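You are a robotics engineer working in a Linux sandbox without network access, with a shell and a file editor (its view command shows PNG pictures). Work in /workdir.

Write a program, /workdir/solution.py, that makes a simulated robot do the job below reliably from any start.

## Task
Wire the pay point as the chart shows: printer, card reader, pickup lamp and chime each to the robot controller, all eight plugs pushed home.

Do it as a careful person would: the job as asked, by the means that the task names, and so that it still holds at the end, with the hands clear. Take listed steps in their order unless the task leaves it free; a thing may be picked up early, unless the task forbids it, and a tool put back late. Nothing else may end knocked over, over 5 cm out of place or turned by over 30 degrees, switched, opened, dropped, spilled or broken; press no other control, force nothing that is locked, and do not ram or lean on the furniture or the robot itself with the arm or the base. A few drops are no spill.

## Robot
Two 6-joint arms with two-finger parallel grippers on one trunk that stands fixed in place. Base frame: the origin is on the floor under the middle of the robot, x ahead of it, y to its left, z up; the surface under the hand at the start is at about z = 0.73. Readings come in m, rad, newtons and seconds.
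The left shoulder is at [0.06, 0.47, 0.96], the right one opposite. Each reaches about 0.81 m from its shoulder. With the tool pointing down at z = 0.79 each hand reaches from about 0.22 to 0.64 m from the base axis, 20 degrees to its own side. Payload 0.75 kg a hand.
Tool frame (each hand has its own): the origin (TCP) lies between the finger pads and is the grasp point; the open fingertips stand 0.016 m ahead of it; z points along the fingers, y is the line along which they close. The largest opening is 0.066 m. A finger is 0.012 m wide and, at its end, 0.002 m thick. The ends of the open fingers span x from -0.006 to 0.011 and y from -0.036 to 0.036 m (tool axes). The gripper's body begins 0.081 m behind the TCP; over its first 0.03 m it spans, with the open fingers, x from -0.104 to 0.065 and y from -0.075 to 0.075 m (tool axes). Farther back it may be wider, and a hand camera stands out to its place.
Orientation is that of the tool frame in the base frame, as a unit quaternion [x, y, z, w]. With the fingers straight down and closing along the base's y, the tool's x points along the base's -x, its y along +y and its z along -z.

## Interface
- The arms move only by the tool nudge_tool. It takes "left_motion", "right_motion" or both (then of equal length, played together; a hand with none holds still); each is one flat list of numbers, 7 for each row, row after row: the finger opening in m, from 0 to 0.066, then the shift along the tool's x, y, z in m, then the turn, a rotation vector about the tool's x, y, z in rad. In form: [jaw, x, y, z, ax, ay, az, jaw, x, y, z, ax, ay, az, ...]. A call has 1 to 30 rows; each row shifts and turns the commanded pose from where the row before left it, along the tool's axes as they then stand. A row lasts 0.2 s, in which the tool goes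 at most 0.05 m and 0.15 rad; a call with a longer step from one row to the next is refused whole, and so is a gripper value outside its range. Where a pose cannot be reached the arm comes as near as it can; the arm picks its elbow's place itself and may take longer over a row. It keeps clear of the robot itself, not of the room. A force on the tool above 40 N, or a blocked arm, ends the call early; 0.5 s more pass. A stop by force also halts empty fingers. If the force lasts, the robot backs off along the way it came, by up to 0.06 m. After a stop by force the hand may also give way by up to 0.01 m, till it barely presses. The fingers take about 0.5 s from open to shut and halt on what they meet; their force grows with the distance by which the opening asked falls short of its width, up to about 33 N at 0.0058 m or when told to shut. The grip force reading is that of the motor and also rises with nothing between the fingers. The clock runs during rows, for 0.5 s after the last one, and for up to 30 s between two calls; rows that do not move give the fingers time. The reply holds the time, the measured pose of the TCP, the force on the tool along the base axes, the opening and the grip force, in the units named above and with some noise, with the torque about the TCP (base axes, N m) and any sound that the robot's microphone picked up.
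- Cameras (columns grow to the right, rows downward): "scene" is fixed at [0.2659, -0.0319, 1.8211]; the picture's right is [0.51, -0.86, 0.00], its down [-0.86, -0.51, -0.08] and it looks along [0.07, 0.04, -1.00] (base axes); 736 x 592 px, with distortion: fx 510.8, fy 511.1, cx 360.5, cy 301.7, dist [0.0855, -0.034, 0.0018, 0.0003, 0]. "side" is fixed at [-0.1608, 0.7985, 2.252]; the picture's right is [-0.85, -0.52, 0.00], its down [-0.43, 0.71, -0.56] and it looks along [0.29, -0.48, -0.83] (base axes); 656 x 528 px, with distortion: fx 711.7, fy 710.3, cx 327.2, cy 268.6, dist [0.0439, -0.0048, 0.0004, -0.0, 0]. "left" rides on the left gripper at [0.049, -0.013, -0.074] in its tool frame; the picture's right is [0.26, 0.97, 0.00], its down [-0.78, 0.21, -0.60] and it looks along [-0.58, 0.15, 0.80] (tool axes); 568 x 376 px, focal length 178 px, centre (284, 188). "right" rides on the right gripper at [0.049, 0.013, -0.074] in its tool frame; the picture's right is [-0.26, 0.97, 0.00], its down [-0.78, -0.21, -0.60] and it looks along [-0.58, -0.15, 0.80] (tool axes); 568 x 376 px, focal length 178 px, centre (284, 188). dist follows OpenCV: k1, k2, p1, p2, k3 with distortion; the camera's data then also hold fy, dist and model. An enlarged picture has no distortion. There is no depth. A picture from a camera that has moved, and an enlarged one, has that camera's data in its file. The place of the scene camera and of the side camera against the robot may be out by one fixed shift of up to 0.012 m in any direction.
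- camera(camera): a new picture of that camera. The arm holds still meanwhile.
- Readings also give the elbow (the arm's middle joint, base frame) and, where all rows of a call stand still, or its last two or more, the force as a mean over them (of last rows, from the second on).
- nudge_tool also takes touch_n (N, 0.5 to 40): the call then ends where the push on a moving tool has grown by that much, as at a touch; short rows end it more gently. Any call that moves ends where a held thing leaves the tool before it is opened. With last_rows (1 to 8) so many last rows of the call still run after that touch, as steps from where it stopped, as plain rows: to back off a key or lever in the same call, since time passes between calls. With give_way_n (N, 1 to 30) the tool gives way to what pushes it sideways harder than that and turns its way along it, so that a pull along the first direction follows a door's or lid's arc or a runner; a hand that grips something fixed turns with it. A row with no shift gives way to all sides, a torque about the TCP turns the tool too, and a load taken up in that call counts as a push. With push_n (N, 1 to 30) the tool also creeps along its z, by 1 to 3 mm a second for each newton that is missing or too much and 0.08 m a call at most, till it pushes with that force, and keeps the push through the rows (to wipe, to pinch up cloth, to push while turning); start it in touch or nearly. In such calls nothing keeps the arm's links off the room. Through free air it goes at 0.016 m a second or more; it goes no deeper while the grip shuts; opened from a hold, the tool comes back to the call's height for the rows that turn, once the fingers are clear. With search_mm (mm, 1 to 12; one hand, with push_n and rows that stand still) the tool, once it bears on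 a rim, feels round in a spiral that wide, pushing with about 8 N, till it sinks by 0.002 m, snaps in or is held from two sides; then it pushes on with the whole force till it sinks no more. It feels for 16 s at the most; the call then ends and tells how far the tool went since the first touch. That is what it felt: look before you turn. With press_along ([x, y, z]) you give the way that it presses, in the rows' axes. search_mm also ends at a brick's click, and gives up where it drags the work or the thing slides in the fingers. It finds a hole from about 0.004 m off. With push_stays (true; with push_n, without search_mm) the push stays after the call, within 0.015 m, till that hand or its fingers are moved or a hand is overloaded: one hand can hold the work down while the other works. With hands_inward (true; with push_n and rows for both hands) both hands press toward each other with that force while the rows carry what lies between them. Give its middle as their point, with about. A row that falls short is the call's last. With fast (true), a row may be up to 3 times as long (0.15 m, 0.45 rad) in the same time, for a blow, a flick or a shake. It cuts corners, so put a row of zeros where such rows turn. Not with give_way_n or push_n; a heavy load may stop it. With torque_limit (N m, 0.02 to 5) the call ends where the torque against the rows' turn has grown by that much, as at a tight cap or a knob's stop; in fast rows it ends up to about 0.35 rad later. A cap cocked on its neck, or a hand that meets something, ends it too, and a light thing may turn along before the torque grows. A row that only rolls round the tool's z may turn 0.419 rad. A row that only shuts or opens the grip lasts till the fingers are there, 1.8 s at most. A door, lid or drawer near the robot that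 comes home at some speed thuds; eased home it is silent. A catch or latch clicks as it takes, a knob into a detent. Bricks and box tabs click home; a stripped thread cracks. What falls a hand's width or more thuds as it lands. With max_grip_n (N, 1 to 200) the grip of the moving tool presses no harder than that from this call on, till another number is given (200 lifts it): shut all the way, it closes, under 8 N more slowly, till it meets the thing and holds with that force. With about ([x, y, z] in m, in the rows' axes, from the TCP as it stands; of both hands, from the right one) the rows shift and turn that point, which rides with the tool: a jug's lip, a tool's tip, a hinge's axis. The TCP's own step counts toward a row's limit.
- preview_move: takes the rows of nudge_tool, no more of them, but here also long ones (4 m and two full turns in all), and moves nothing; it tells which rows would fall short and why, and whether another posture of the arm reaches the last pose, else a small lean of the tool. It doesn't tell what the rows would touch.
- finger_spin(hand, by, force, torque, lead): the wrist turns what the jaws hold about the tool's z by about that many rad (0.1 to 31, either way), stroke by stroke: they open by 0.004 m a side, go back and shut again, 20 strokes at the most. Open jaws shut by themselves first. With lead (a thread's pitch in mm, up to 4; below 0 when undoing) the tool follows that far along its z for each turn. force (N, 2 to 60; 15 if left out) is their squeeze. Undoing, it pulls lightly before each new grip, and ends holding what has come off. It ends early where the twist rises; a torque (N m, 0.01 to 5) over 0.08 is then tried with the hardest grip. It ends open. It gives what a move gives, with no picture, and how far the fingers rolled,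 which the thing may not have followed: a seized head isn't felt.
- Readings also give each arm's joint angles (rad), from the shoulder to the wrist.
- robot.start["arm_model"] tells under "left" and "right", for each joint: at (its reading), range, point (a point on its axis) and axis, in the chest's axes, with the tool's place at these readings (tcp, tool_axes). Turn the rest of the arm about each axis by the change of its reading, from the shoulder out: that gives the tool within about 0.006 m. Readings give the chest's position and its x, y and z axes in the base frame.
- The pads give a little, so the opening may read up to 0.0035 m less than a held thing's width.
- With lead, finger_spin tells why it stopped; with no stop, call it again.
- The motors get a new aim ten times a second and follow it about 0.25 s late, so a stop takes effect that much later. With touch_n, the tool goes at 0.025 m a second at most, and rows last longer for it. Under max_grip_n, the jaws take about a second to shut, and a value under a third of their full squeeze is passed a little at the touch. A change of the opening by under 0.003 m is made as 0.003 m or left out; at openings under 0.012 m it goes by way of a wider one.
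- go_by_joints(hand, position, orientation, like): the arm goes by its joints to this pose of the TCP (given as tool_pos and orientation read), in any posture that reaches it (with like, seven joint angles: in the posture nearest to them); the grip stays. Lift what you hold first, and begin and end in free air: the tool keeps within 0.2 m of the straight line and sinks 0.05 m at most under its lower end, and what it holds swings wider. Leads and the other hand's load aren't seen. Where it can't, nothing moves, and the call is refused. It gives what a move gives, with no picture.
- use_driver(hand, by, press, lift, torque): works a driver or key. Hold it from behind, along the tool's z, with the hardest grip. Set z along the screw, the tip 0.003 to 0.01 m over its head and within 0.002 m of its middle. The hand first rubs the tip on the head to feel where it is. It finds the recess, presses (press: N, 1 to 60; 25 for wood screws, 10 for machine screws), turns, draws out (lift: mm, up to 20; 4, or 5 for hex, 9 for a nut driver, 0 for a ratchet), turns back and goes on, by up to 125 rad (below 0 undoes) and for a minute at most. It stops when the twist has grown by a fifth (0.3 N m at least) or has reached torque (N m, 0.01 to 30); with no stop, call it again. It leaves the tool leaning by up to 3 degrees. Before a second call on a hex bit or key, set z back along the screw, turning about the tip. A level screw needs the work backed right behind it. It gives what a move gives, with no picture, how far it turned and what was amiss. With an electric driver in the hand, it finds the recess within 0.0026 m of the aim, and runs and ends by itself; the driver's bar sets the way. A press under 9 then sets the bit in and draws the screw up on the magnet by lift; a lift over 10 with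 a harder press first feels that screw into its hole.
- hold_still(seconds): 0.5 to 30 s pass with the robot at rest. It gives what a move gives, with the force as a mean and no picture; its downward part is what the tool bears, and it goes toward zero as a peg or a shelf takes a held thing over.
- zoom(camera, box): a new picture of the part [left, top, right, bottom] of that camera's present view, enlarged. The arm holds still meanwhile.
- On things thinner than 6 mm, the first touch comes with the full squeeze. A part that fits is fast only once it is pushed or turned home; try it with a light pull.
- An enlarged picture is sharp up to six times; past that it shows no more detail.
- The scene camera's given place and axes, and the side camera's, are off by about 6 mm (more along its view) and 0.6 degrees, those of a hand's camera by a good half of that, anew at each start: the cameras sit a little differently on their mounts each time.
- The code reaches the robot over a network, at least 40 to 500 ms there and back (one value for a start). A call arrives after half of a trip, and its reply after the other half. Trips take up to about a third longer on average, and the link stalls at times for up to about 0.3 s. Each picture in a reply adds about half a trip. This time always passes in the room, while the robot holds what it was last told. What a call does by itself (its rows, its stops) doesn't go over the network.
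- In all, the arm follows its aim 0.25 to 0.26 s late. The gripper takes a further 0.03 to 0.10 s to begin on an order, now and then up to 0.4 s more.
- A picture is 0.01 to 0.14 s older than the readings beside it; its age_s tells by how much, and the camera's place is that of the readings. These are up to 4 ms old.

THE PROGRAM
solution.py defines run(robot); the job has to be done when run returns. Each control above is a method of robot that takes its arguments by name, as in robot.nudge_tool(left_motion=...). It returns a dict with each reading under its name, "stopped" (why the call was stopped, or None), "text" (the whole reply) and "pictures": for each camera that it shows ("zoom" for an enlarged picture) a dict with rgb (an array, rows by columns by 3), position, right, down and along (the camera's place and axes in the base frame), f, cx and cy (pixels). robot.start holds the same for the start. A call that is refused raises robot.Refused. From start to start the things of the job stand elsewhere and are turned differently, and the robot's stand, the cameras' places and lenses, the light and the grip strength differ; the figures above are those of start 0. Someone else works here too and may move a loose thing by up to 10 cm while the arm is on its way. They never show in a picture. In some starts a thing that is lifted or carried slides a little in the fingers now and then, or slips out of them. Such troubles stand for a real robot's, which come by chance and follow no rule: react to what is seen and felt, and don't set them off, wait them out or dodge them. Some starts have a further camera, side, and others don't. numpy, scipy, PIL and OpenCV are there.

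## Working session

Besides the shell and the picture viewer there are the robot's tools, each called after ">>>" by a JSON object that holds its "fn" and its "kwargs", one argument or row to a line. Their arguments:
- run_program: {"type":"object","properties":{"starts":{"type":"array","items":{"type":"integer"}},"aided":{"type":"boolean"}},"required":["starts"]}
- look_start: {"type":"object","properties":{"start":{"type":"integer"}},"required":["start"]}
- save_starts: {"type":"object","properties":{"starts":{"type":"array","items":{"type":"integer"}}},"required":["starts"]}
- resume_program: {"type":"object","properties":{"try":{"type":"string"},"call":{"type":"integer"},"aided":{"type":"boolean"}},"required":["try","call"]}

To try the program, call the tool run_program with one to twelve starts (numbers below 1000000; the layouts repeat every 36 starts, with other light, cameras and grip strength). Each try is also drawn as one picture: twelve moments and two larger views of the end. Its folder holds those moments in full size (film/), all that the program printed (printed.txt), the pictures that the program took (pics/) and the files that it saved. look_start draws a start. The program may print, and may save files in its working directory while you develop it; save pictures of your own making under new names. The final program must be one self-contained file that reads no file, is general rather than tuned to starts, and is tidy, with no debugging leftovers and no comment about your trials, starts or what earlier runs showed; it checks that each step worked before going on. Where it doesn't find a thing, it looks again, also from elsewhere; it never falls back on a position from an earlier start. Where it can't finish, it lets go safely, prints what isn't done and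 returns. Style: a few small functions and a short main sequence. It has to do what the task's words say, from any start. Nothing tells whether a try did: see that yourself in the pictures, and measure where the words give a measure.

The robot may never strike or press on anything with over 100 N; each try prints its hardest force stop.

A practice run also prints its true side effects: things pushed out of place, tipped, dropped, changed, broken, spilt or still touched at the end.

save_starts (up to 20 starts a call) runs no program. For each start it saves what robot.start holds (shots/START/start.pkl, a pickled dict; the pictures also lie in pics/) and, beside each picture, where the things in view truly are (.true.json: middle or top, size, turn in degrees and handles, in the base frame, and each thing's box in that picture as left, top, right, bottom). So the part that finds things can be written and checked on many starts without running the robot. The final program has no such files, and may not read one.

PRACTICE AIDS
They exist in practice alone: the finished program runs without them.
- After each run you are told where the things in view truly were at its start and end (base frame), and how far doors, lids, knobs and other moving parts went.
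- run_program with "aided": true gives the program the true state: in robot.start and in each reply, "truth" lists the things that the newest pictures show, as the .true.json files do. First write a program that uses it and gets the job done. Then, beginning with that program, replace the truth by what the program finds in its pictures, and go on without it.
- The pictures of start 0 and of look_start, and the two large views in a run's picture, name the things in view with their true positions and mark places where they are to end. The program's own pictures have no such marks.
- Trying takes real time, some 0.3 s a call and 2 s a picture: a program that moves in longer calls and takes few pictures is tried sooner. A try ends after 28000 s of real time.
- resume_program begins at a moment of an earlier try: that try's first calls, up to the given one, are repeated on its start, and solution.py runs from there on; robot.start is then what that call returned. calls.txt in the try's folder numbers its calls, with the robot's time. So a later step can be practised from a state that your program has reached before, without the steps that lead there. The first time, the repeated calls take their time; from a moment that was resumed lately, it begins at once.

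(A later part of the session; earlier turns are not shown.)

View /workdir/v/a.png

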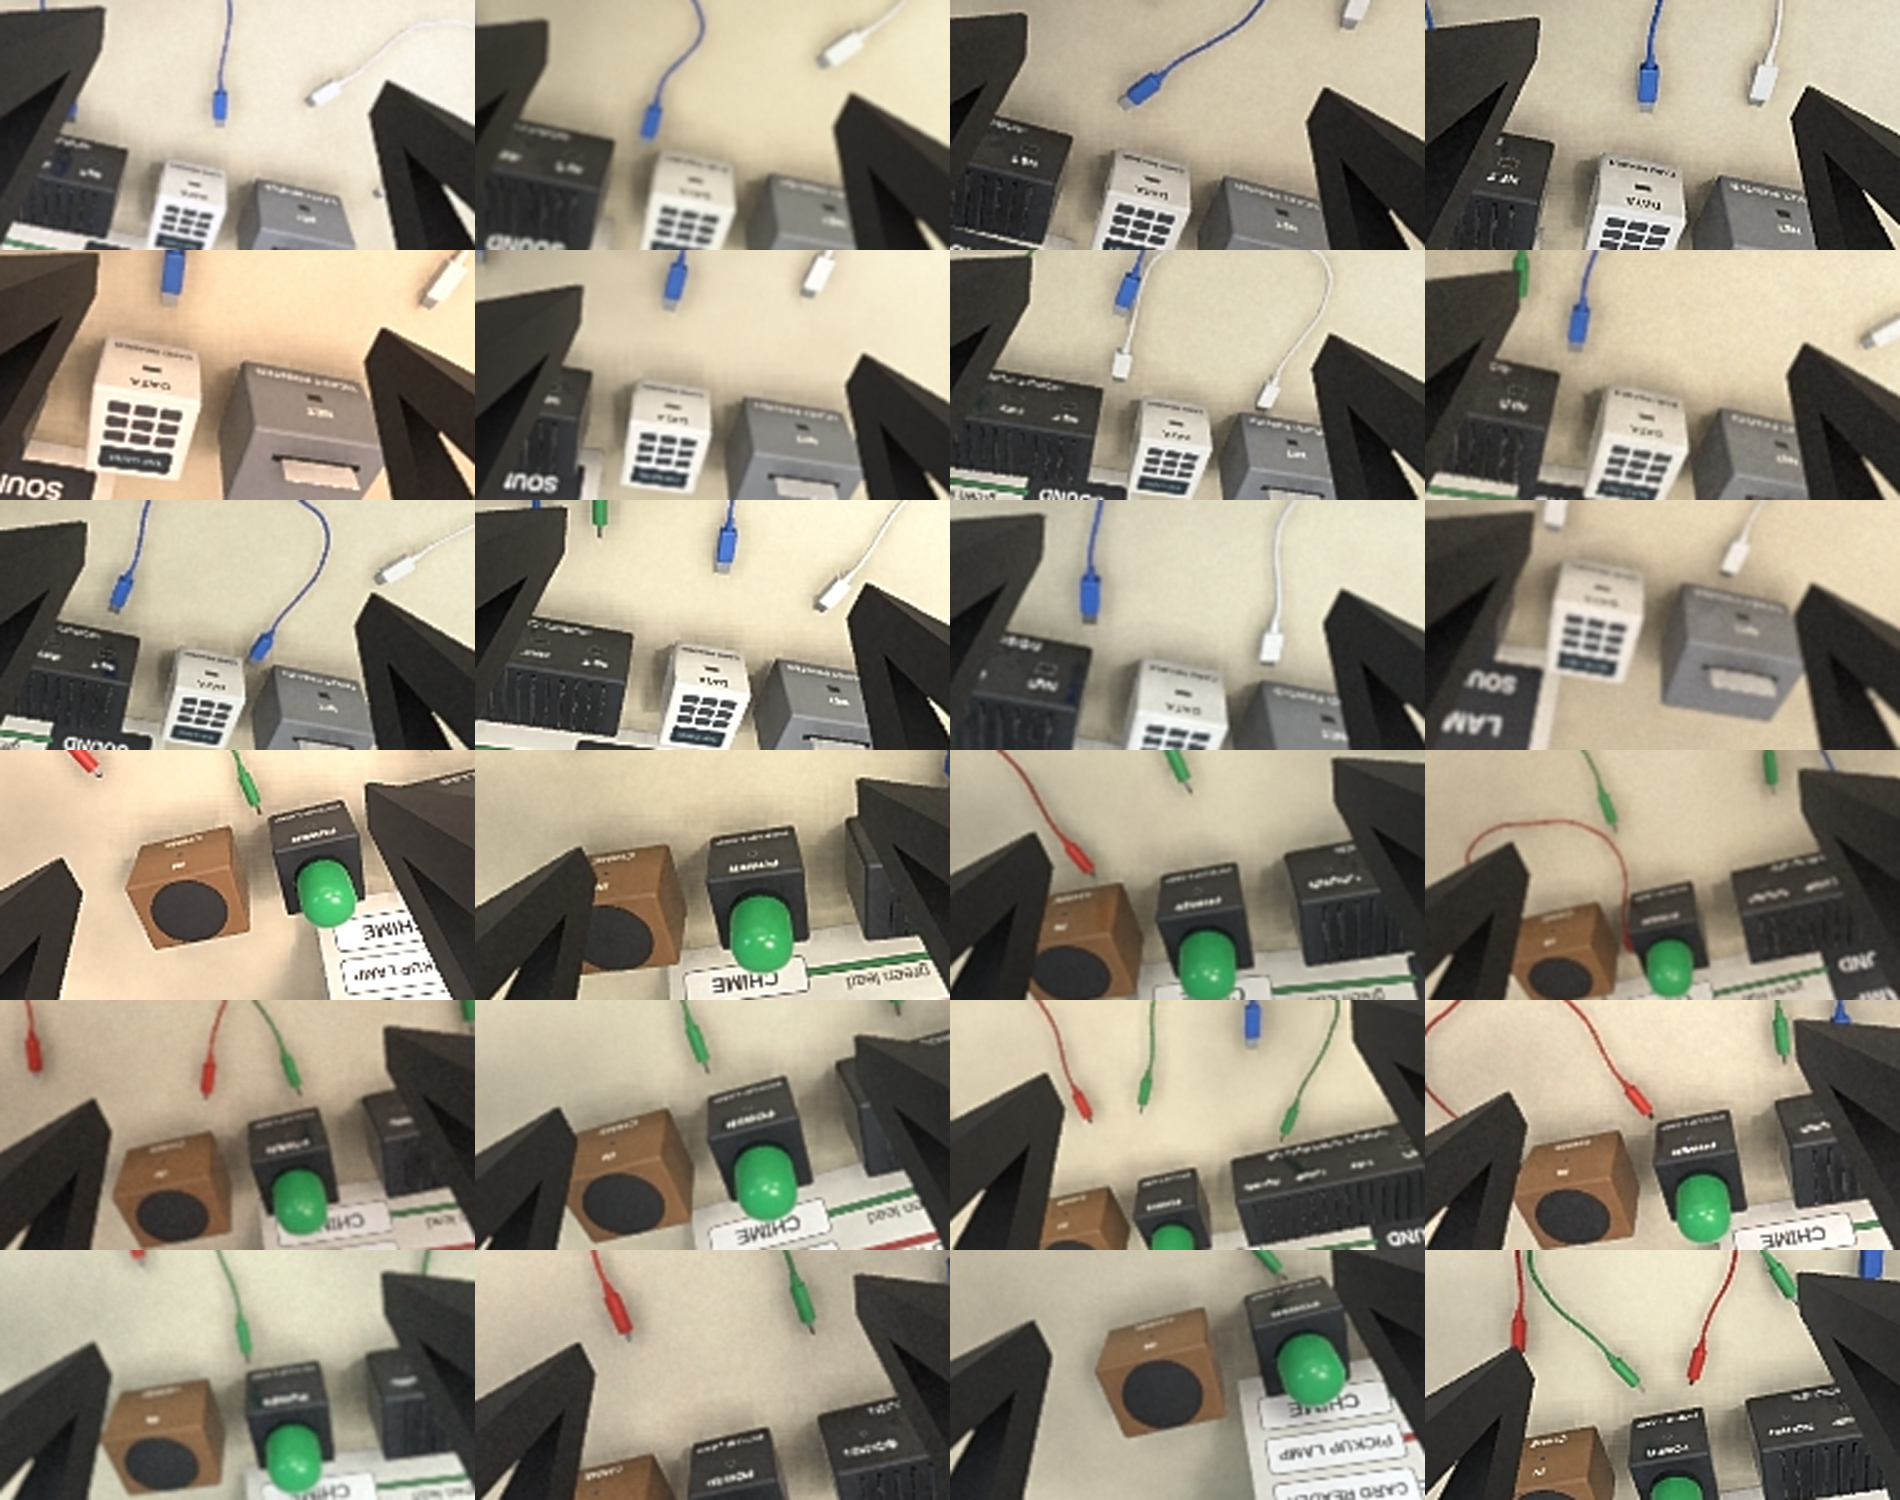

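```bash
cd /workdir && ls && cat vis.py && cat kin.py
```

```text
B.npy
ba.py
calfit.py
exp1.py
geo.py
kin.py
loc1.pkl
loc1.py
model0.py
mont.py
montr.py
pics
plugm.py
rect1.py
runs
setmodel.py
shots
solution.py
start0
v
vis.py
import cv2
import numpy as np
from PIL import Image, ImageDraw, ImageFont
from scipy.optimize import least_squares
from scipy.spatial.transform import Rotation as Rot

MM = 0.001
X, Y, Z = np.eye(3)
# text, middle y, middle z, letter height (mm), ink
LABELS = [("TICKET PRINTER", 324.05, 11.65, 7.83, 1), ("CARD READER", 191.3, 11.65, 5.76, -1),
          ("ROBOT CONTROLLER", 0, 11.7, 8.54, 1), ("PICKUP LAMP", -191.2, 11.65, 6.22, 1),
          ("CHIME", -317.15, 11.65, 8.56, 1), ("NET", 323.7, 56.4, 7.82, 1), ("DATA", 191.2, 56.35, 7.85, -1),
          ("NET", 78.45, 56.45, 7.82, 1), ("PAY", 26.1, 56.3, 7.82, 1), ("LAMP", -26.2, 56.45, 7.82, 1),
          ("SOUND", -78.1, 56.45, 7.54, 1), ("POWER", -191.3, 56.35, 7.13, 1), ("IN", -317.15, 56.4, 7.85, 1)]
TYPE = dict(A=(1479, 51, 1425), B=(1479, 137, 1386), C=(1479, 84, 1423), D=(1479, 137, 1393), E=(1366, 137, 1286),
            H=(1479, 137, 1341), I=(569, 137, 432), K=(1479, 137, 1460), L=(1251, 137, 1188), M=(1706, 137, 1569),
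            N=(1479, 137, 1341), O=(1593, 84, 1507), P=(1366, 137, 1296), R=(1479, 137, 1437), S=(1366, 59, 1286),
            T=(1251, 23, 1229), U=(1479, 123, 1353), W=(1933, 2, 1931), Y=(1366, 35, 1333))
KERN = dict(AT=-152, TA=-152, PA=-152, AY=-188)
SOCK=[(323.8,38,13.2,9.6,1),(191.2,38,13.4,5.8,-1),(78.6,38,13.2,9.6,1),(26.2,38,13.6,6.1,1),(-26.2,38,7.1,0,1),(-78.6,38,5.1,0,1),(-191.3,38,7.1,0,1),(-317.2,38,5.1,0,1)]

def letters():
    out=[]
    for w,(text,y,z,h,ink) in enumerate(LABELS):
        s=h/1409;pen=0;row=[]
        for i,c in enumerate(text):
            if c==' ': pen+=569;continue
            a,l,r=TYPE[c];row.append((c,pen+l,pen+r));pen+=a+KERN.get(text[i:i+2],0)
        mid=(row[0][1]+row[-1][2])/2
        out+=[(c,y-((l+r)/2-mid)*s,z,(r-l)*s,h*(1.03 if c in 'COS' else 1),ink,w) for c,l,r in row]
    return out

def glyph(c,stroke=7):
    im=Image.new('L',(400,400));ImageDraw.Draw(im).text((60,60),c,fill=255,font=ImageFont.load_default(200),stroke_width=stroke,stroke_fill=255)
    return np.asarray(im.crop(im.getbbox()),np.float32)/255

RES=0.2
def canvas(L,stroke=5):
    C=np.zeros((int(80/RES),int(800/RES)),np.float32)
    for c,y,z,w,h,ink,_ in L:
        g=cv2.GaussianBlur(np.pad(glyph(c,stroke),8),(0,0),1.5);sx,sy=w/RES/(g.shape[1]-16),h/RES/(g.shape[0]-16)
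        M=np.array([[sx,0,(400-y)/RES-sx*(g.shape[1]-1)/2],[0,sy,(75-z)/RES-sy*(g.shape[0]-1)/2]])
        C+=ink*cv2.warpAffine(g,M,C.shape[::-1])
    yy,zz=np.meshgrid(400-np.arange(C.shape[1])*RES,75-np.arange(C.shape[0])*RES)
    for y,z,w,h,ink in SOCK:
        d=np.maximum(abs(yy-y)-w/2,abs(zz-z)-h/2) if h else np.hypot(yy-y,zz-z)-w/2
        if ink>0: C+=np.clip((0.35-abs(d))/RES+.5,0,1)
        if abs(y)>300: C-=0.6*np.clip((-d-0.3)/RES+.5,0,1)
        if ink<0: C-=np.clip(-d/RES+.5,0,1)
    return C

class View:
    def __init__(s,p):
        s.rgb=p['rgb'];s.pos=np.array(p['position'],float)
        s.rot=Rot.from_matrix(np.array([p['right'],p['down'],p['along']],float).T).as_matrix()
        s.K=np.array([[p['f'],0,p['cx']],[0,p.get('fy',p['f']),p['cy']],[0,0,1.]])
        s.grey=s.rgb.astype(np.float32).mean(2)
    def project(s,P):
        q=(np.asarray(P)-s.pos)@s.rot@s.K.T
        return q[...,:2]/q[...,2:]
    def flat(s,img,o,u,v,size,**k):
        H=s.K@s.rot.T@np.c_[u,v,o-s.pos]
        return cv2.warpPerspective(img,H,size,flags=cv2.INTER_CUBIC|cv2.WARP_INVERSE_MAP,**k)
    def sees(s,P,m=0):
        uv=s.project(P)
        return (((np.asarray(P)-s.pos)@s.rot[:,2]>0.01)&(uv>m).all(-1)&(uv<np.array(s.grey.shape[::-1])-1-m).all(-1))

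def peak(R):
    _,v,_,(i,j)=cv2.minMaxLoc(R)
    if not(0<i<R.shape[1]-1 and 0<j<R.shape[0]-1): return 0,np.zeros(2)
    sub=lambda a,b,c:0.5*(a-c)/min(a-2*b+c,-1e-9)
    return v,np.array([i+sub(*R[j,i-1:i+2]),j+sub(*R[j-1:j+2,i])])-(np.array(R.shape[::-1])-1)/2

def match(view,C,mark,reach,res):
    y,z,w,h=mark;c=np.array([0,y,z])*MM
    if not view.sees(c+np.array([[0,a*w/2,b*h/2] for a in(-1,1) for b in(-1,1)])*MM).all(): return 0,None
    n=np.array([int(w/2/res),int(h/2/res)]);k=int(reach/res)+1
    J=np.array([np.linalg.norm(view.project(c+e*MM)-view.project(c)) for e in(Y,Z)])
    sig=np.hypot(0.7/J,0.15)/RES
    W=int(w/2/RES+12),int(h/2/RES+12)
    T=cv2.GaussianBlur(cv2.getRectSubPix(C,(2*W[0]+1,2*W[1]+1),((400-y)/RES,(75-z)/RES)),(0,0),sig[0],sigmaY=sig[1])
    q=res/RES
    T=cv2.warpAffine(T,np.array([[q,0,W[0]-q*n[0]],[0,q,W[1]-q*n[1]]]),tuple(2*n+1),flags=cv2.INTER_LINEAR|cv2.WARP_INVERSE_MAP)
    P=view.flat(view.grey,c+(Y*(n[0]+k)+Z*(n[1]+k))*res*MM,-Y*res*MM,-Z*res*MM,tuple(2*(n+k)+1),borderMode=cv2.BORDER_REPLICATE)
    v,d=peak(cv2.matchTemplate(P,T,cv2.TM_CCOEFF_NORMED))
    return v,view.project(c-(Y*d[0]+Z*d[1])*res*MM)

def solve(view,P,uv,sig,prior):
    p0,R0=view.pos.copy(),view.rot.copy()
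    def f(x):
        view.pos=p0+x[:3];view.rot=Rot.from_rotvec(x[3:]).as_matrix()@R0
        return np.r_[((view.project(P)-uv)/sig).ravel(),x/prior]
    r=least_squares(f,np.zeros(6),loss='soft_l1',x_scale=prior);e=f(r.x)
    return np.linalg.norm(e[:-6].reshape(-1,2),axis=1)*sig

def chunks(L):
    out=[]
    for w in range(len(LABELS)):
        l=[a for a in L if a[6]==w]
        for part in np.array_split(np.arange(len(l)),max(1,round(len(l)/4))):
            a,b=l[part[0]],l[part[-1]];y0,y1=a[1]+a[3]/2,b[1]-b[3]/2
            out.append(((y0+y1)/2,a[2],y0-y1+3,a[4]+5))
    return out

def coarse(view,C,CH,reach,scales,rolls):
    res=0.8;small=cv2.resize(cv2.GaussianBlur(C,(0,0),3),None,fx=RES/res,fy=RES/res,interpolation=cv2.INTER_NEAREST)
    p0,R0=view.pos.copy(),view.rot.copy();best=(0,)
    ky,kz=int(reach[0]/res),int(reach[1]/res)
    mid=np.array([0,p0[1],0.04])
    for sc in scales:
      for ro in rolls:
        Q=Rot.from_rotvec(X*ro).as_matrix()
        view.pos=mid+Q@(p0-mid)*sc;view.rot=Q@R0
        P=view.flat(view.grey,np.array([0,400+ky*res,75+kz*res])*MM,-Y*res*MM,-Z*res*MM,(small.shape[1]+2*ky,small.shape[0]+2*kz))
        P=P+np.random.default_rng(0).normal(0,2,P.shape).astype(np.float32)
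        maps=[]
        for y,z,w,h in CH:
            i,j,a,b=int((400-y-w/2)/res),int((75-z-h/2)/res),int(w/res),int(h/res)
            maps.append(cv2.matchTemplate(P[j:j+b+2*kz,i:i+a+2*ky],small[j:j+b,i:i+a],cv2.TM_CCOEFF_NORMED))
        S=sum(cv2.dilate(np.maximum(m-0.5,0)**2,np.ones((13,13))) for m in maps)
        _,v,_,(i,j)=cv2.minMaxLoc(cv2.blur(S,(7,7)))
        if v>best[0]:
            pts=[];uv=[]
            for (y,z,w,h),m in zip(CH,maps):
                i0,j0=max(i-10,0),max(j-10,0);_,s,_,(a,b)=cv2.minMaxLoc(m[j0:j+11,i0:i+11])
                if s>0.6: pts.append(np.array([0,y,z])*MM);uv.append(view.project(np.array([0,y-(i0+a-ky)*res,z-(j0+b-kz)*res])*MM))
            best=(v,pts,uv,view.pos+np.array([0,i-ky,j-kz])*res*MM,view.rot)
    if best[0]==0 or len(best[1])<2: view.pos,view.rot=p0,R0;return 0
    view.pos,view.rot=best[3:]
    solve(view,np.array(best[1]),np.array(best[2]),1.5,np.array([.02]*3+[.05]*3))
    return best[0]

def fine(view,C,marks):
    for reach,res,thr in((3,0.4,0.65),(1.2,0.25,0.7),(0.8,0.2,0.7)):
        F=[(i,*match(view,C,m,reach,res)) for i,m in enumerate(marks)]
        F=[a for a in F if a[1]>thr]
        if len(F)<5: return [],None
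        P=np.array([[0,*marks[a[0]][:2]] for a in F])*MM
        e=solve(view,P,np.array([a[2] for a in F]),0.4,np.array([.02]*3+[.1]*3))
    return F,e
import numpy as np
from scipy.spatial.transform import Rotation as Rot
class Arm:
    def __init__(s,start,side):
        m=start['arm_model'][side];J=[0,1,3,4,5,6]
        A=np.array(start['chest axes']).T;o=np.array(start['chest position'])
        s.at=np.array(m['at'])[J];s.range=np.array(m['range'])[J]
        s.point=np.array(m['point'])[J]@A.T+o;s.axis=np.array(m['axis'])[J]@A.T
        s.axis/=np.linalg.norm(s.axis,axis=1)[:,None]
        s.tcp=A@m['tcp']+o;s.R=A@Rot.from_matrix(np.array(m['tool_axes']).T).as_matrix()
    def fk(s,q):
        R=np.eye(3);t=np.zeros(3);ax=[];pt=[]
        for a,p,Q in zip(s.axis,s.point,Rot.from_rotvec(s.axis*(q-s.at)[:,None]).as_matrix()):
            ax.append(R@a);pt.append(R@p+t);t=t+R@(p-Q@p);R=R@Q
        p=R@s.tcp+t;ax=np.array(ax)
        return p,R@s.R,np.r_[np.cross(ax,p-np.array(pt)).T,ax.T]
    def ik(s,p,R,q):
        for i in range(60):
            a,B,J=s.fk(q);e=np.r_[p-a,Rot.from_matrix(R@B.T).as_rotvec()]
            if abs(e).max()<1e-6: break
            d=np.linalg.solve(J.T@J+1e-5*np.eye(6),J.T@e);q=q+d*min(1,0.3/abs(d).max())
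        return q,abs(e).max()
```

```bash
cd /workdir && cat exp1.py && cat geo.py && cat loc1.py && cat calfit.py && cat mont.py montr.py
```

```text
import pickle,time
np.set_printoptions(precision=2,suppress=True,linewidth=200)
J6=[0,1,3,4,5,6]
def ori(tilt,yaw=0): return (Rot.from_euler('z',yaw,degrees=True)*Rot.from_euler('y',180-tilt,degrees=True)).as_matrix()
class H:
    def __init__(s,robot,side,log):
        s.robot,s.side,s.log=robot,side,log;s.arm=Arm(robot.start,side);s.read(robot.start);s.cmd=(s.p,s.R);s.qc=s.q;s.jaw=0.066
    def read(s,r):
        s.p=np.array(r[s.side+'_tool_pos']);s.R=Rot.from_quat(r[s.side+'_orientation']).as_matrix()
        s.q,_=s.arm.ik(s.p,s.R,np.array(r[s.side+'_joint angles'])[J6]);s.r=r
    def play(s,poses,tag='',**k):
        rows=[]
        for p,R in poses:
            rows+=[s.jaw,*(s.cmd[1].T@(p-s.cmd[0])),*Rot.from_matrix(s.cmd[1].T@R).as_rotvec()];s.cmd=(p,R)
        r=s.robot.nudge_tool(**{s.side+'_motion':[float(v) for v in rows]},**k);s.read(r)
        s.qc,_=s.arm.ik(*s.cmd,s.q)
        r.update(cmd=(s.side,*s.cmd),q=s.q,qc=s.qc,tag=tag);s.log.append(r)
        if r['stopped']: print(r['stopped'])
        return r
    def go(s,p,R,tag=''):
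        q,e=s.arm.ik(np.array(p),R,s.qc)
        if q[3]>2: q=q+[0,0,0,-np.pi,-2*q[4],np.pi]
        if q[3]<-2: q=q+[0,0,0,np.pi,-2*q[4],-np.pi]
        n=int(max(abs(q-s.qc)/[.06,.06,.08,.14,.1,.14]))+1
        while True:
            P=[s.arm.fk(s.qc+(q-s.qc)*t)[:2] for t in np.linspace(0,1,n+1)]
            if all(np.linalg.norm(a[0]-b[0])<.045 and Rot.from_matrix(a[1].T@b[1]).magnitude()<.14 for a,b in zip(P,P[1:])): break
            n+=1
        r=s.play(P[1:],tag)
        print(s.side,'go',q,e,'lag',(s.cmd[0]-s.p)*1000,(s.qc-s.q)*1000)
    def zoom(s,c,w,tag=''):
        h=w*376/568;u=np.clip(c[0],w/2,568-w/2);v=np.clip(c[1],h/2,376-h/2)
        r=s.robot.zoom(camera=s.side,box=[int(u-w/2),int(v-h/2),int(u+w/2),int(v+h/2)]);r.update(cam=s.side,tag=tag,q=s.q,p=s.p,R=s.R);s.log.append(r);return r
    def cam(s,tag=''):
        r=s.robot.camera(camera=s.side);r.update(cam=s.side,tag=tag,q=s.q,p=s.p,R=s.R);s.log.append(r);return View(r['pictures'][s.side])
def run(robot):
    log=[];L,R=H(robot,'left',log),H(robot,'right',log)
    for h in (L,R):
        y=0.2 if h is L else -0.25
        h.go([0.36,y,0.9],ori(15))
        for j in (0.066,0.03,0.0):
            h.jaw=j;h.play([h.cmd]*4)
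            h.cam('jaw%.3f'%j);h.zoom((284,185),170 if j>0.05 else 100,'jaw%.3f'%j)
        h.jaw=0.066
    T=[t for t in robot.start['truth'] if 'plug' in t['name']]
    for name in ('white','blue','green','red'):
        t=min((t for t in T if name in t['name']),key=lambda t:t['centre'][0]);c=np.array(t['centre'])
        h=L if name in('white','blue') else R
        for yaw,tilt in ((0,30),(-35 if h is L else 35,20)):
            a=np.radians(yaw)
            h.go(c+[-0.01*np.cos(a),-0.01*np.sin(a),0.055],ori(tilt,yaw))
            v=h.cam(name);h.zoom(v.project([0.55,np.clip(c[1],-0.35,0.28),0.76]),284,name+' row');h.zoom(v.project(c),160,name)
        if name=='blue': L.go([0.35,0.3,0.92],ori(15))
    R.go([0.47,-0.12,0.83],ori(35))
    for ax in (1,2,0):
        for d in [1]*7+[-1]*9:
            p0=R.p;R.play([(R.cmd[0]+np.eye(3)[ax]*d*0.001,R.cmd[1])],'step')
            print('step',ax,d,(R.p-p0)*1000,'lag',(R.cmd[0]-R.p)*1000,(R.qc-R.q)*1000)
    for k in range(3):
        R.play([R.cmd]*5);print('still',(R.cmd[0]-R.p)*1000,(R.qc-R.q)*1000)
    for k in range(4):
        R.go(np.array([0.47,-0.12,0.83])+np.random.default_rng(k).normal(0,0.01,3),ori(35))
        q=R.qc
        R.play([R.arm.fk(q+a*np.array([.6,1,1,1,1,1]))[:2] for a in (.025,.025,-.02,-.02,.015,.015,-.01,-.01,.006,.006,-.003,0)]);print('dither',(R.cmd[0]-R.p)*1000,(R.qc-R.q)*1000)
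    L.go([0.42,0.12,0.86],ori(50,-75))
    for j in (0.066,0.0):
        R.jaw=j;R.play([R.cmd]*4)
        v=L.cam('side');L.zoom(v.project(R.p+[-0.03,0,0.04]),200,'side');L.zoom(v.project(R.p),95,'side')
    pickle.dump(log,open('log.pkl','wb'))
import numpy as np, cv2, pickle, json
from scipy.spatial.transform import Rotation as Rot
def camR(p): return np.array([p['right'],p['down'],p['along']],float).T
def K(p): return np.array([[p['f'],0,p['cx']],[0,p.get('fy',p['f']),p['cy']],[0,0,1.]])
def proj(p,X):
    X=np.atleast_2d(X).astype(float)
    Y=(X-np.array(p['position']))@camR(p)
    x,y=Y[:,0]/Y[:,2],Y[:,1]/Y[:,2]
    if 'dist' in p:
        k1,k2,p1,p2,k3=p['dist'];r=x*x+y*y;g=1+k1*r+k2*r*r
        x,y=x*g+2*p1*x*y+p2*(r+2*x*x),y*g+p1*(r+2*y*y)+2*p2*x*y
    return np.c_[p['cx']+p['f']*x,p['cy']+p.get('fy',p['f'])*y]
def ray(p,uv):
    uv=np.atleast_2d(uv).astype(float)
    n=cv2.undistortPoints(uv[:,None],K(p),np.array(p.get('dist',np.zeros(5)),float))[:,0]
    return np.c_[n,np.ones(len(n))]@camR(p).T
def onz(p,uv,z):
    d=ray(p,uv);o=np.array(p['position'])
    return o+d*((z-o[2])/d[:,2])[:,None]
def start(s): return pickle.load(open(f'/workdir/shots/{s}/start.pkl','rb'))
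def ortho(p,z,x0=0.2,x1=0.85,y0=-0.6,y1=0.6,res=0.001):
    xs=np.arange(x1,x0,-res);ys=np.arange(y1,y0,-res)
    X,Y=np.meshgrid(xs,ys,indexing='ij')
    uv=proj(p,np.c_[X.ravel(),Y.ravel(),np.full(X.size,z)]).reshape(*X.shape,2).astype(np.float32)
    return cv2.remap(p['rgb'],uv[...,0],uv[...,1],cv2.INTER_CUBIC)
from vis import *
import pickle,time,sys
from mont import mont
np.set_printoptions(precision=2,suppress=True,linewidth=200)
L=letters();C=canvas(L);CH=chunks(L)
marks=[(a[1],a[2],a[3]+1.6,a[4]+2.4) for a in L]+[(y,z,w+3,(h or w)+3) for y,z,w,h,_ in SOCK]
cv2.imwrite('v/b.png',np.vstack([C[:,:2000],C[:,2000:]])*120+128)
out=[]
for s in (24,4,18):
    log=pickle.load(open(f'runs/004_start{s}/log.pkl','rb'))
    last=None
    for r in log:
        if 'cmd' in r: last=r
        if 'zoom' not in r.get('pictures',{}): continue
        p=r['pictures']['zoom'];v=View(p);v.pos=v.pos-[0.55,-0.04,0.73];p0,R0=v.pos.copy(),v.rot.copy()
        t=time.time()
        sc=coarse(v,C,CH,(150,100 if r['cam']=='scene' else 50),(0.85,1,1.18) if r['cam']!='scene' else (1,),(-.07,0,.07));t1=time.time()
        F,e=fine(v,C,marks)
        print(s,r['cam'],f'{sc:.2f}',len(F),F and f'ncc {np.mean([a[1] for a in F]):.2f} e {np.median(e):.2f} {e.max():.2f}',(v.pos-p0)*1000,np.degrees(Rot.from_matrix(v.rot@R0.T).as_rotvec()),f'{t1-t:.2f} {time.time()-t1:.2f}')
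        if len(F)>8: out.append(dict(s=s,cam=r['cam'],F=F,e=e,pos=v.pos,rot=v.rot,K=v.K,p0=p0,R0=R0,last={k:x for k,x in last.items() if k!='pictures'}))
pickle.dump(out,open('loc1.pkl','wb'))
from kin import *
import pickle
from geo import start
from scipy.optimize import least_squares
np.set_printoptions(precision=2,suppress=True,linewidth=200)
D=pickle.load(open('loc1.pkl','rb'))
for s in (24,4,18):
  st=start(s)
  for h in('left','right'):
    A=Arm(st,h);obs=[]
    for d in D:
        if d['s']!=s or d['cam']!=h or len(d['F'])<18: continue
        r=d['last'];p=np.array(r[h+'_tool_pos']);R=Rot.from_quat(r[h+'_orientation']).as_matrix()
        q,_=A.ik(p,R,np.array(r[h+'_joint angles'])[[0,1,3,4,5,6]])
        obs.append((q,R.T@(d['p0']+[0.55,-0.04,0.73]-p),R.T@d['R0'],d['pos'],d['rot']))
    def f(x,w):
        out=[]
        for q,c,C,pos,rot in obs:
            p,R,_=A.fk(q+x[:6])
            out+=[(p+R@(c+x[6:9])-[0.55,-0.04,0.73]-x[12:15]-pos)*1000,np.degrees(Rot.from_matrix(R@Rot.from_rotvec(x[9:12]).as_matrix()@C@rot.T).as_rotvec())*3]
        return np.concatenate(out+[x*w*0.5])
    for name,w in (('joints',1/np.array([.05]*6+[.004]*3+[.006]*3+[.1]*3)),('tool',1/np.array([.0001]*6+[.02]*3+[.1]*3+[.1]*3)),('all',1/np.array([.05]*6+[.02]*3+[.1]*3+[.1]*3))):
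        r=least_squares(f,np.zeros(15),args=(w,));e=r.fun[:-15].reshape(-1,6)/[1,1,1,3,3,3]
        print(s,h,name,'rms',np.sqrt((e**2).mean(0)),'dq',np.degrees(r.x[:6]),'mount',r.x[6:9]*1000,np.degrees(r.x[9:12]),'row',r.x[12:]*1000)
import sys,pickle,cv2,numpy as np
def mont(ims,cols,sc=1.0):
    h=max(i.shape[0] for i in ims);w=max(i.shape[1] for i in ims)
    rows=(len(ims)+cols-1)//cols
    M=np.zeros((rows*h,cols*w,3),np.uint8)
    for k,i in enumerate(ims):
        M[k//cols*h:k//cols*h+i.shape[0],k%cols*w:k%cols*w+i.shape[1]]=i
    if sc!=1: M=cv2.resize(M,None,fx=sc,fy=sc,interpolation=cv2.INTER_AREA if sc<1 else cv2.INTER_CUBIC)
    return M
if __name__=='__main__':
    out=sys.argv[1];cols=int(sys.argv[2]);sc=float(sys.argv[3])
    ims=[]
    for f in sys.argv[4:]:
        i=cv2.imread(f);cv2.putText(i,f[-34:],(4,14),0,0.45,(0,0,255),1);ims.append(i)
    cv2.imwrite(out,mont(ims,cols,sc))
import sys,cv2
from mont import mont
out=sys.argv[1];cols=int(sys.argv[2]);sc=float(sys.argv[3])
ims=[]
for f in sys.argv[4:]:
    i=cv2.imread(f)[::-1,::-1].copy();cv2.putText(i,f[-14:],(4,14),0,0.45,(0,0,255),1);ims.append(i)
cv2.imwrite(out,mont(ims,cols,sc))
```

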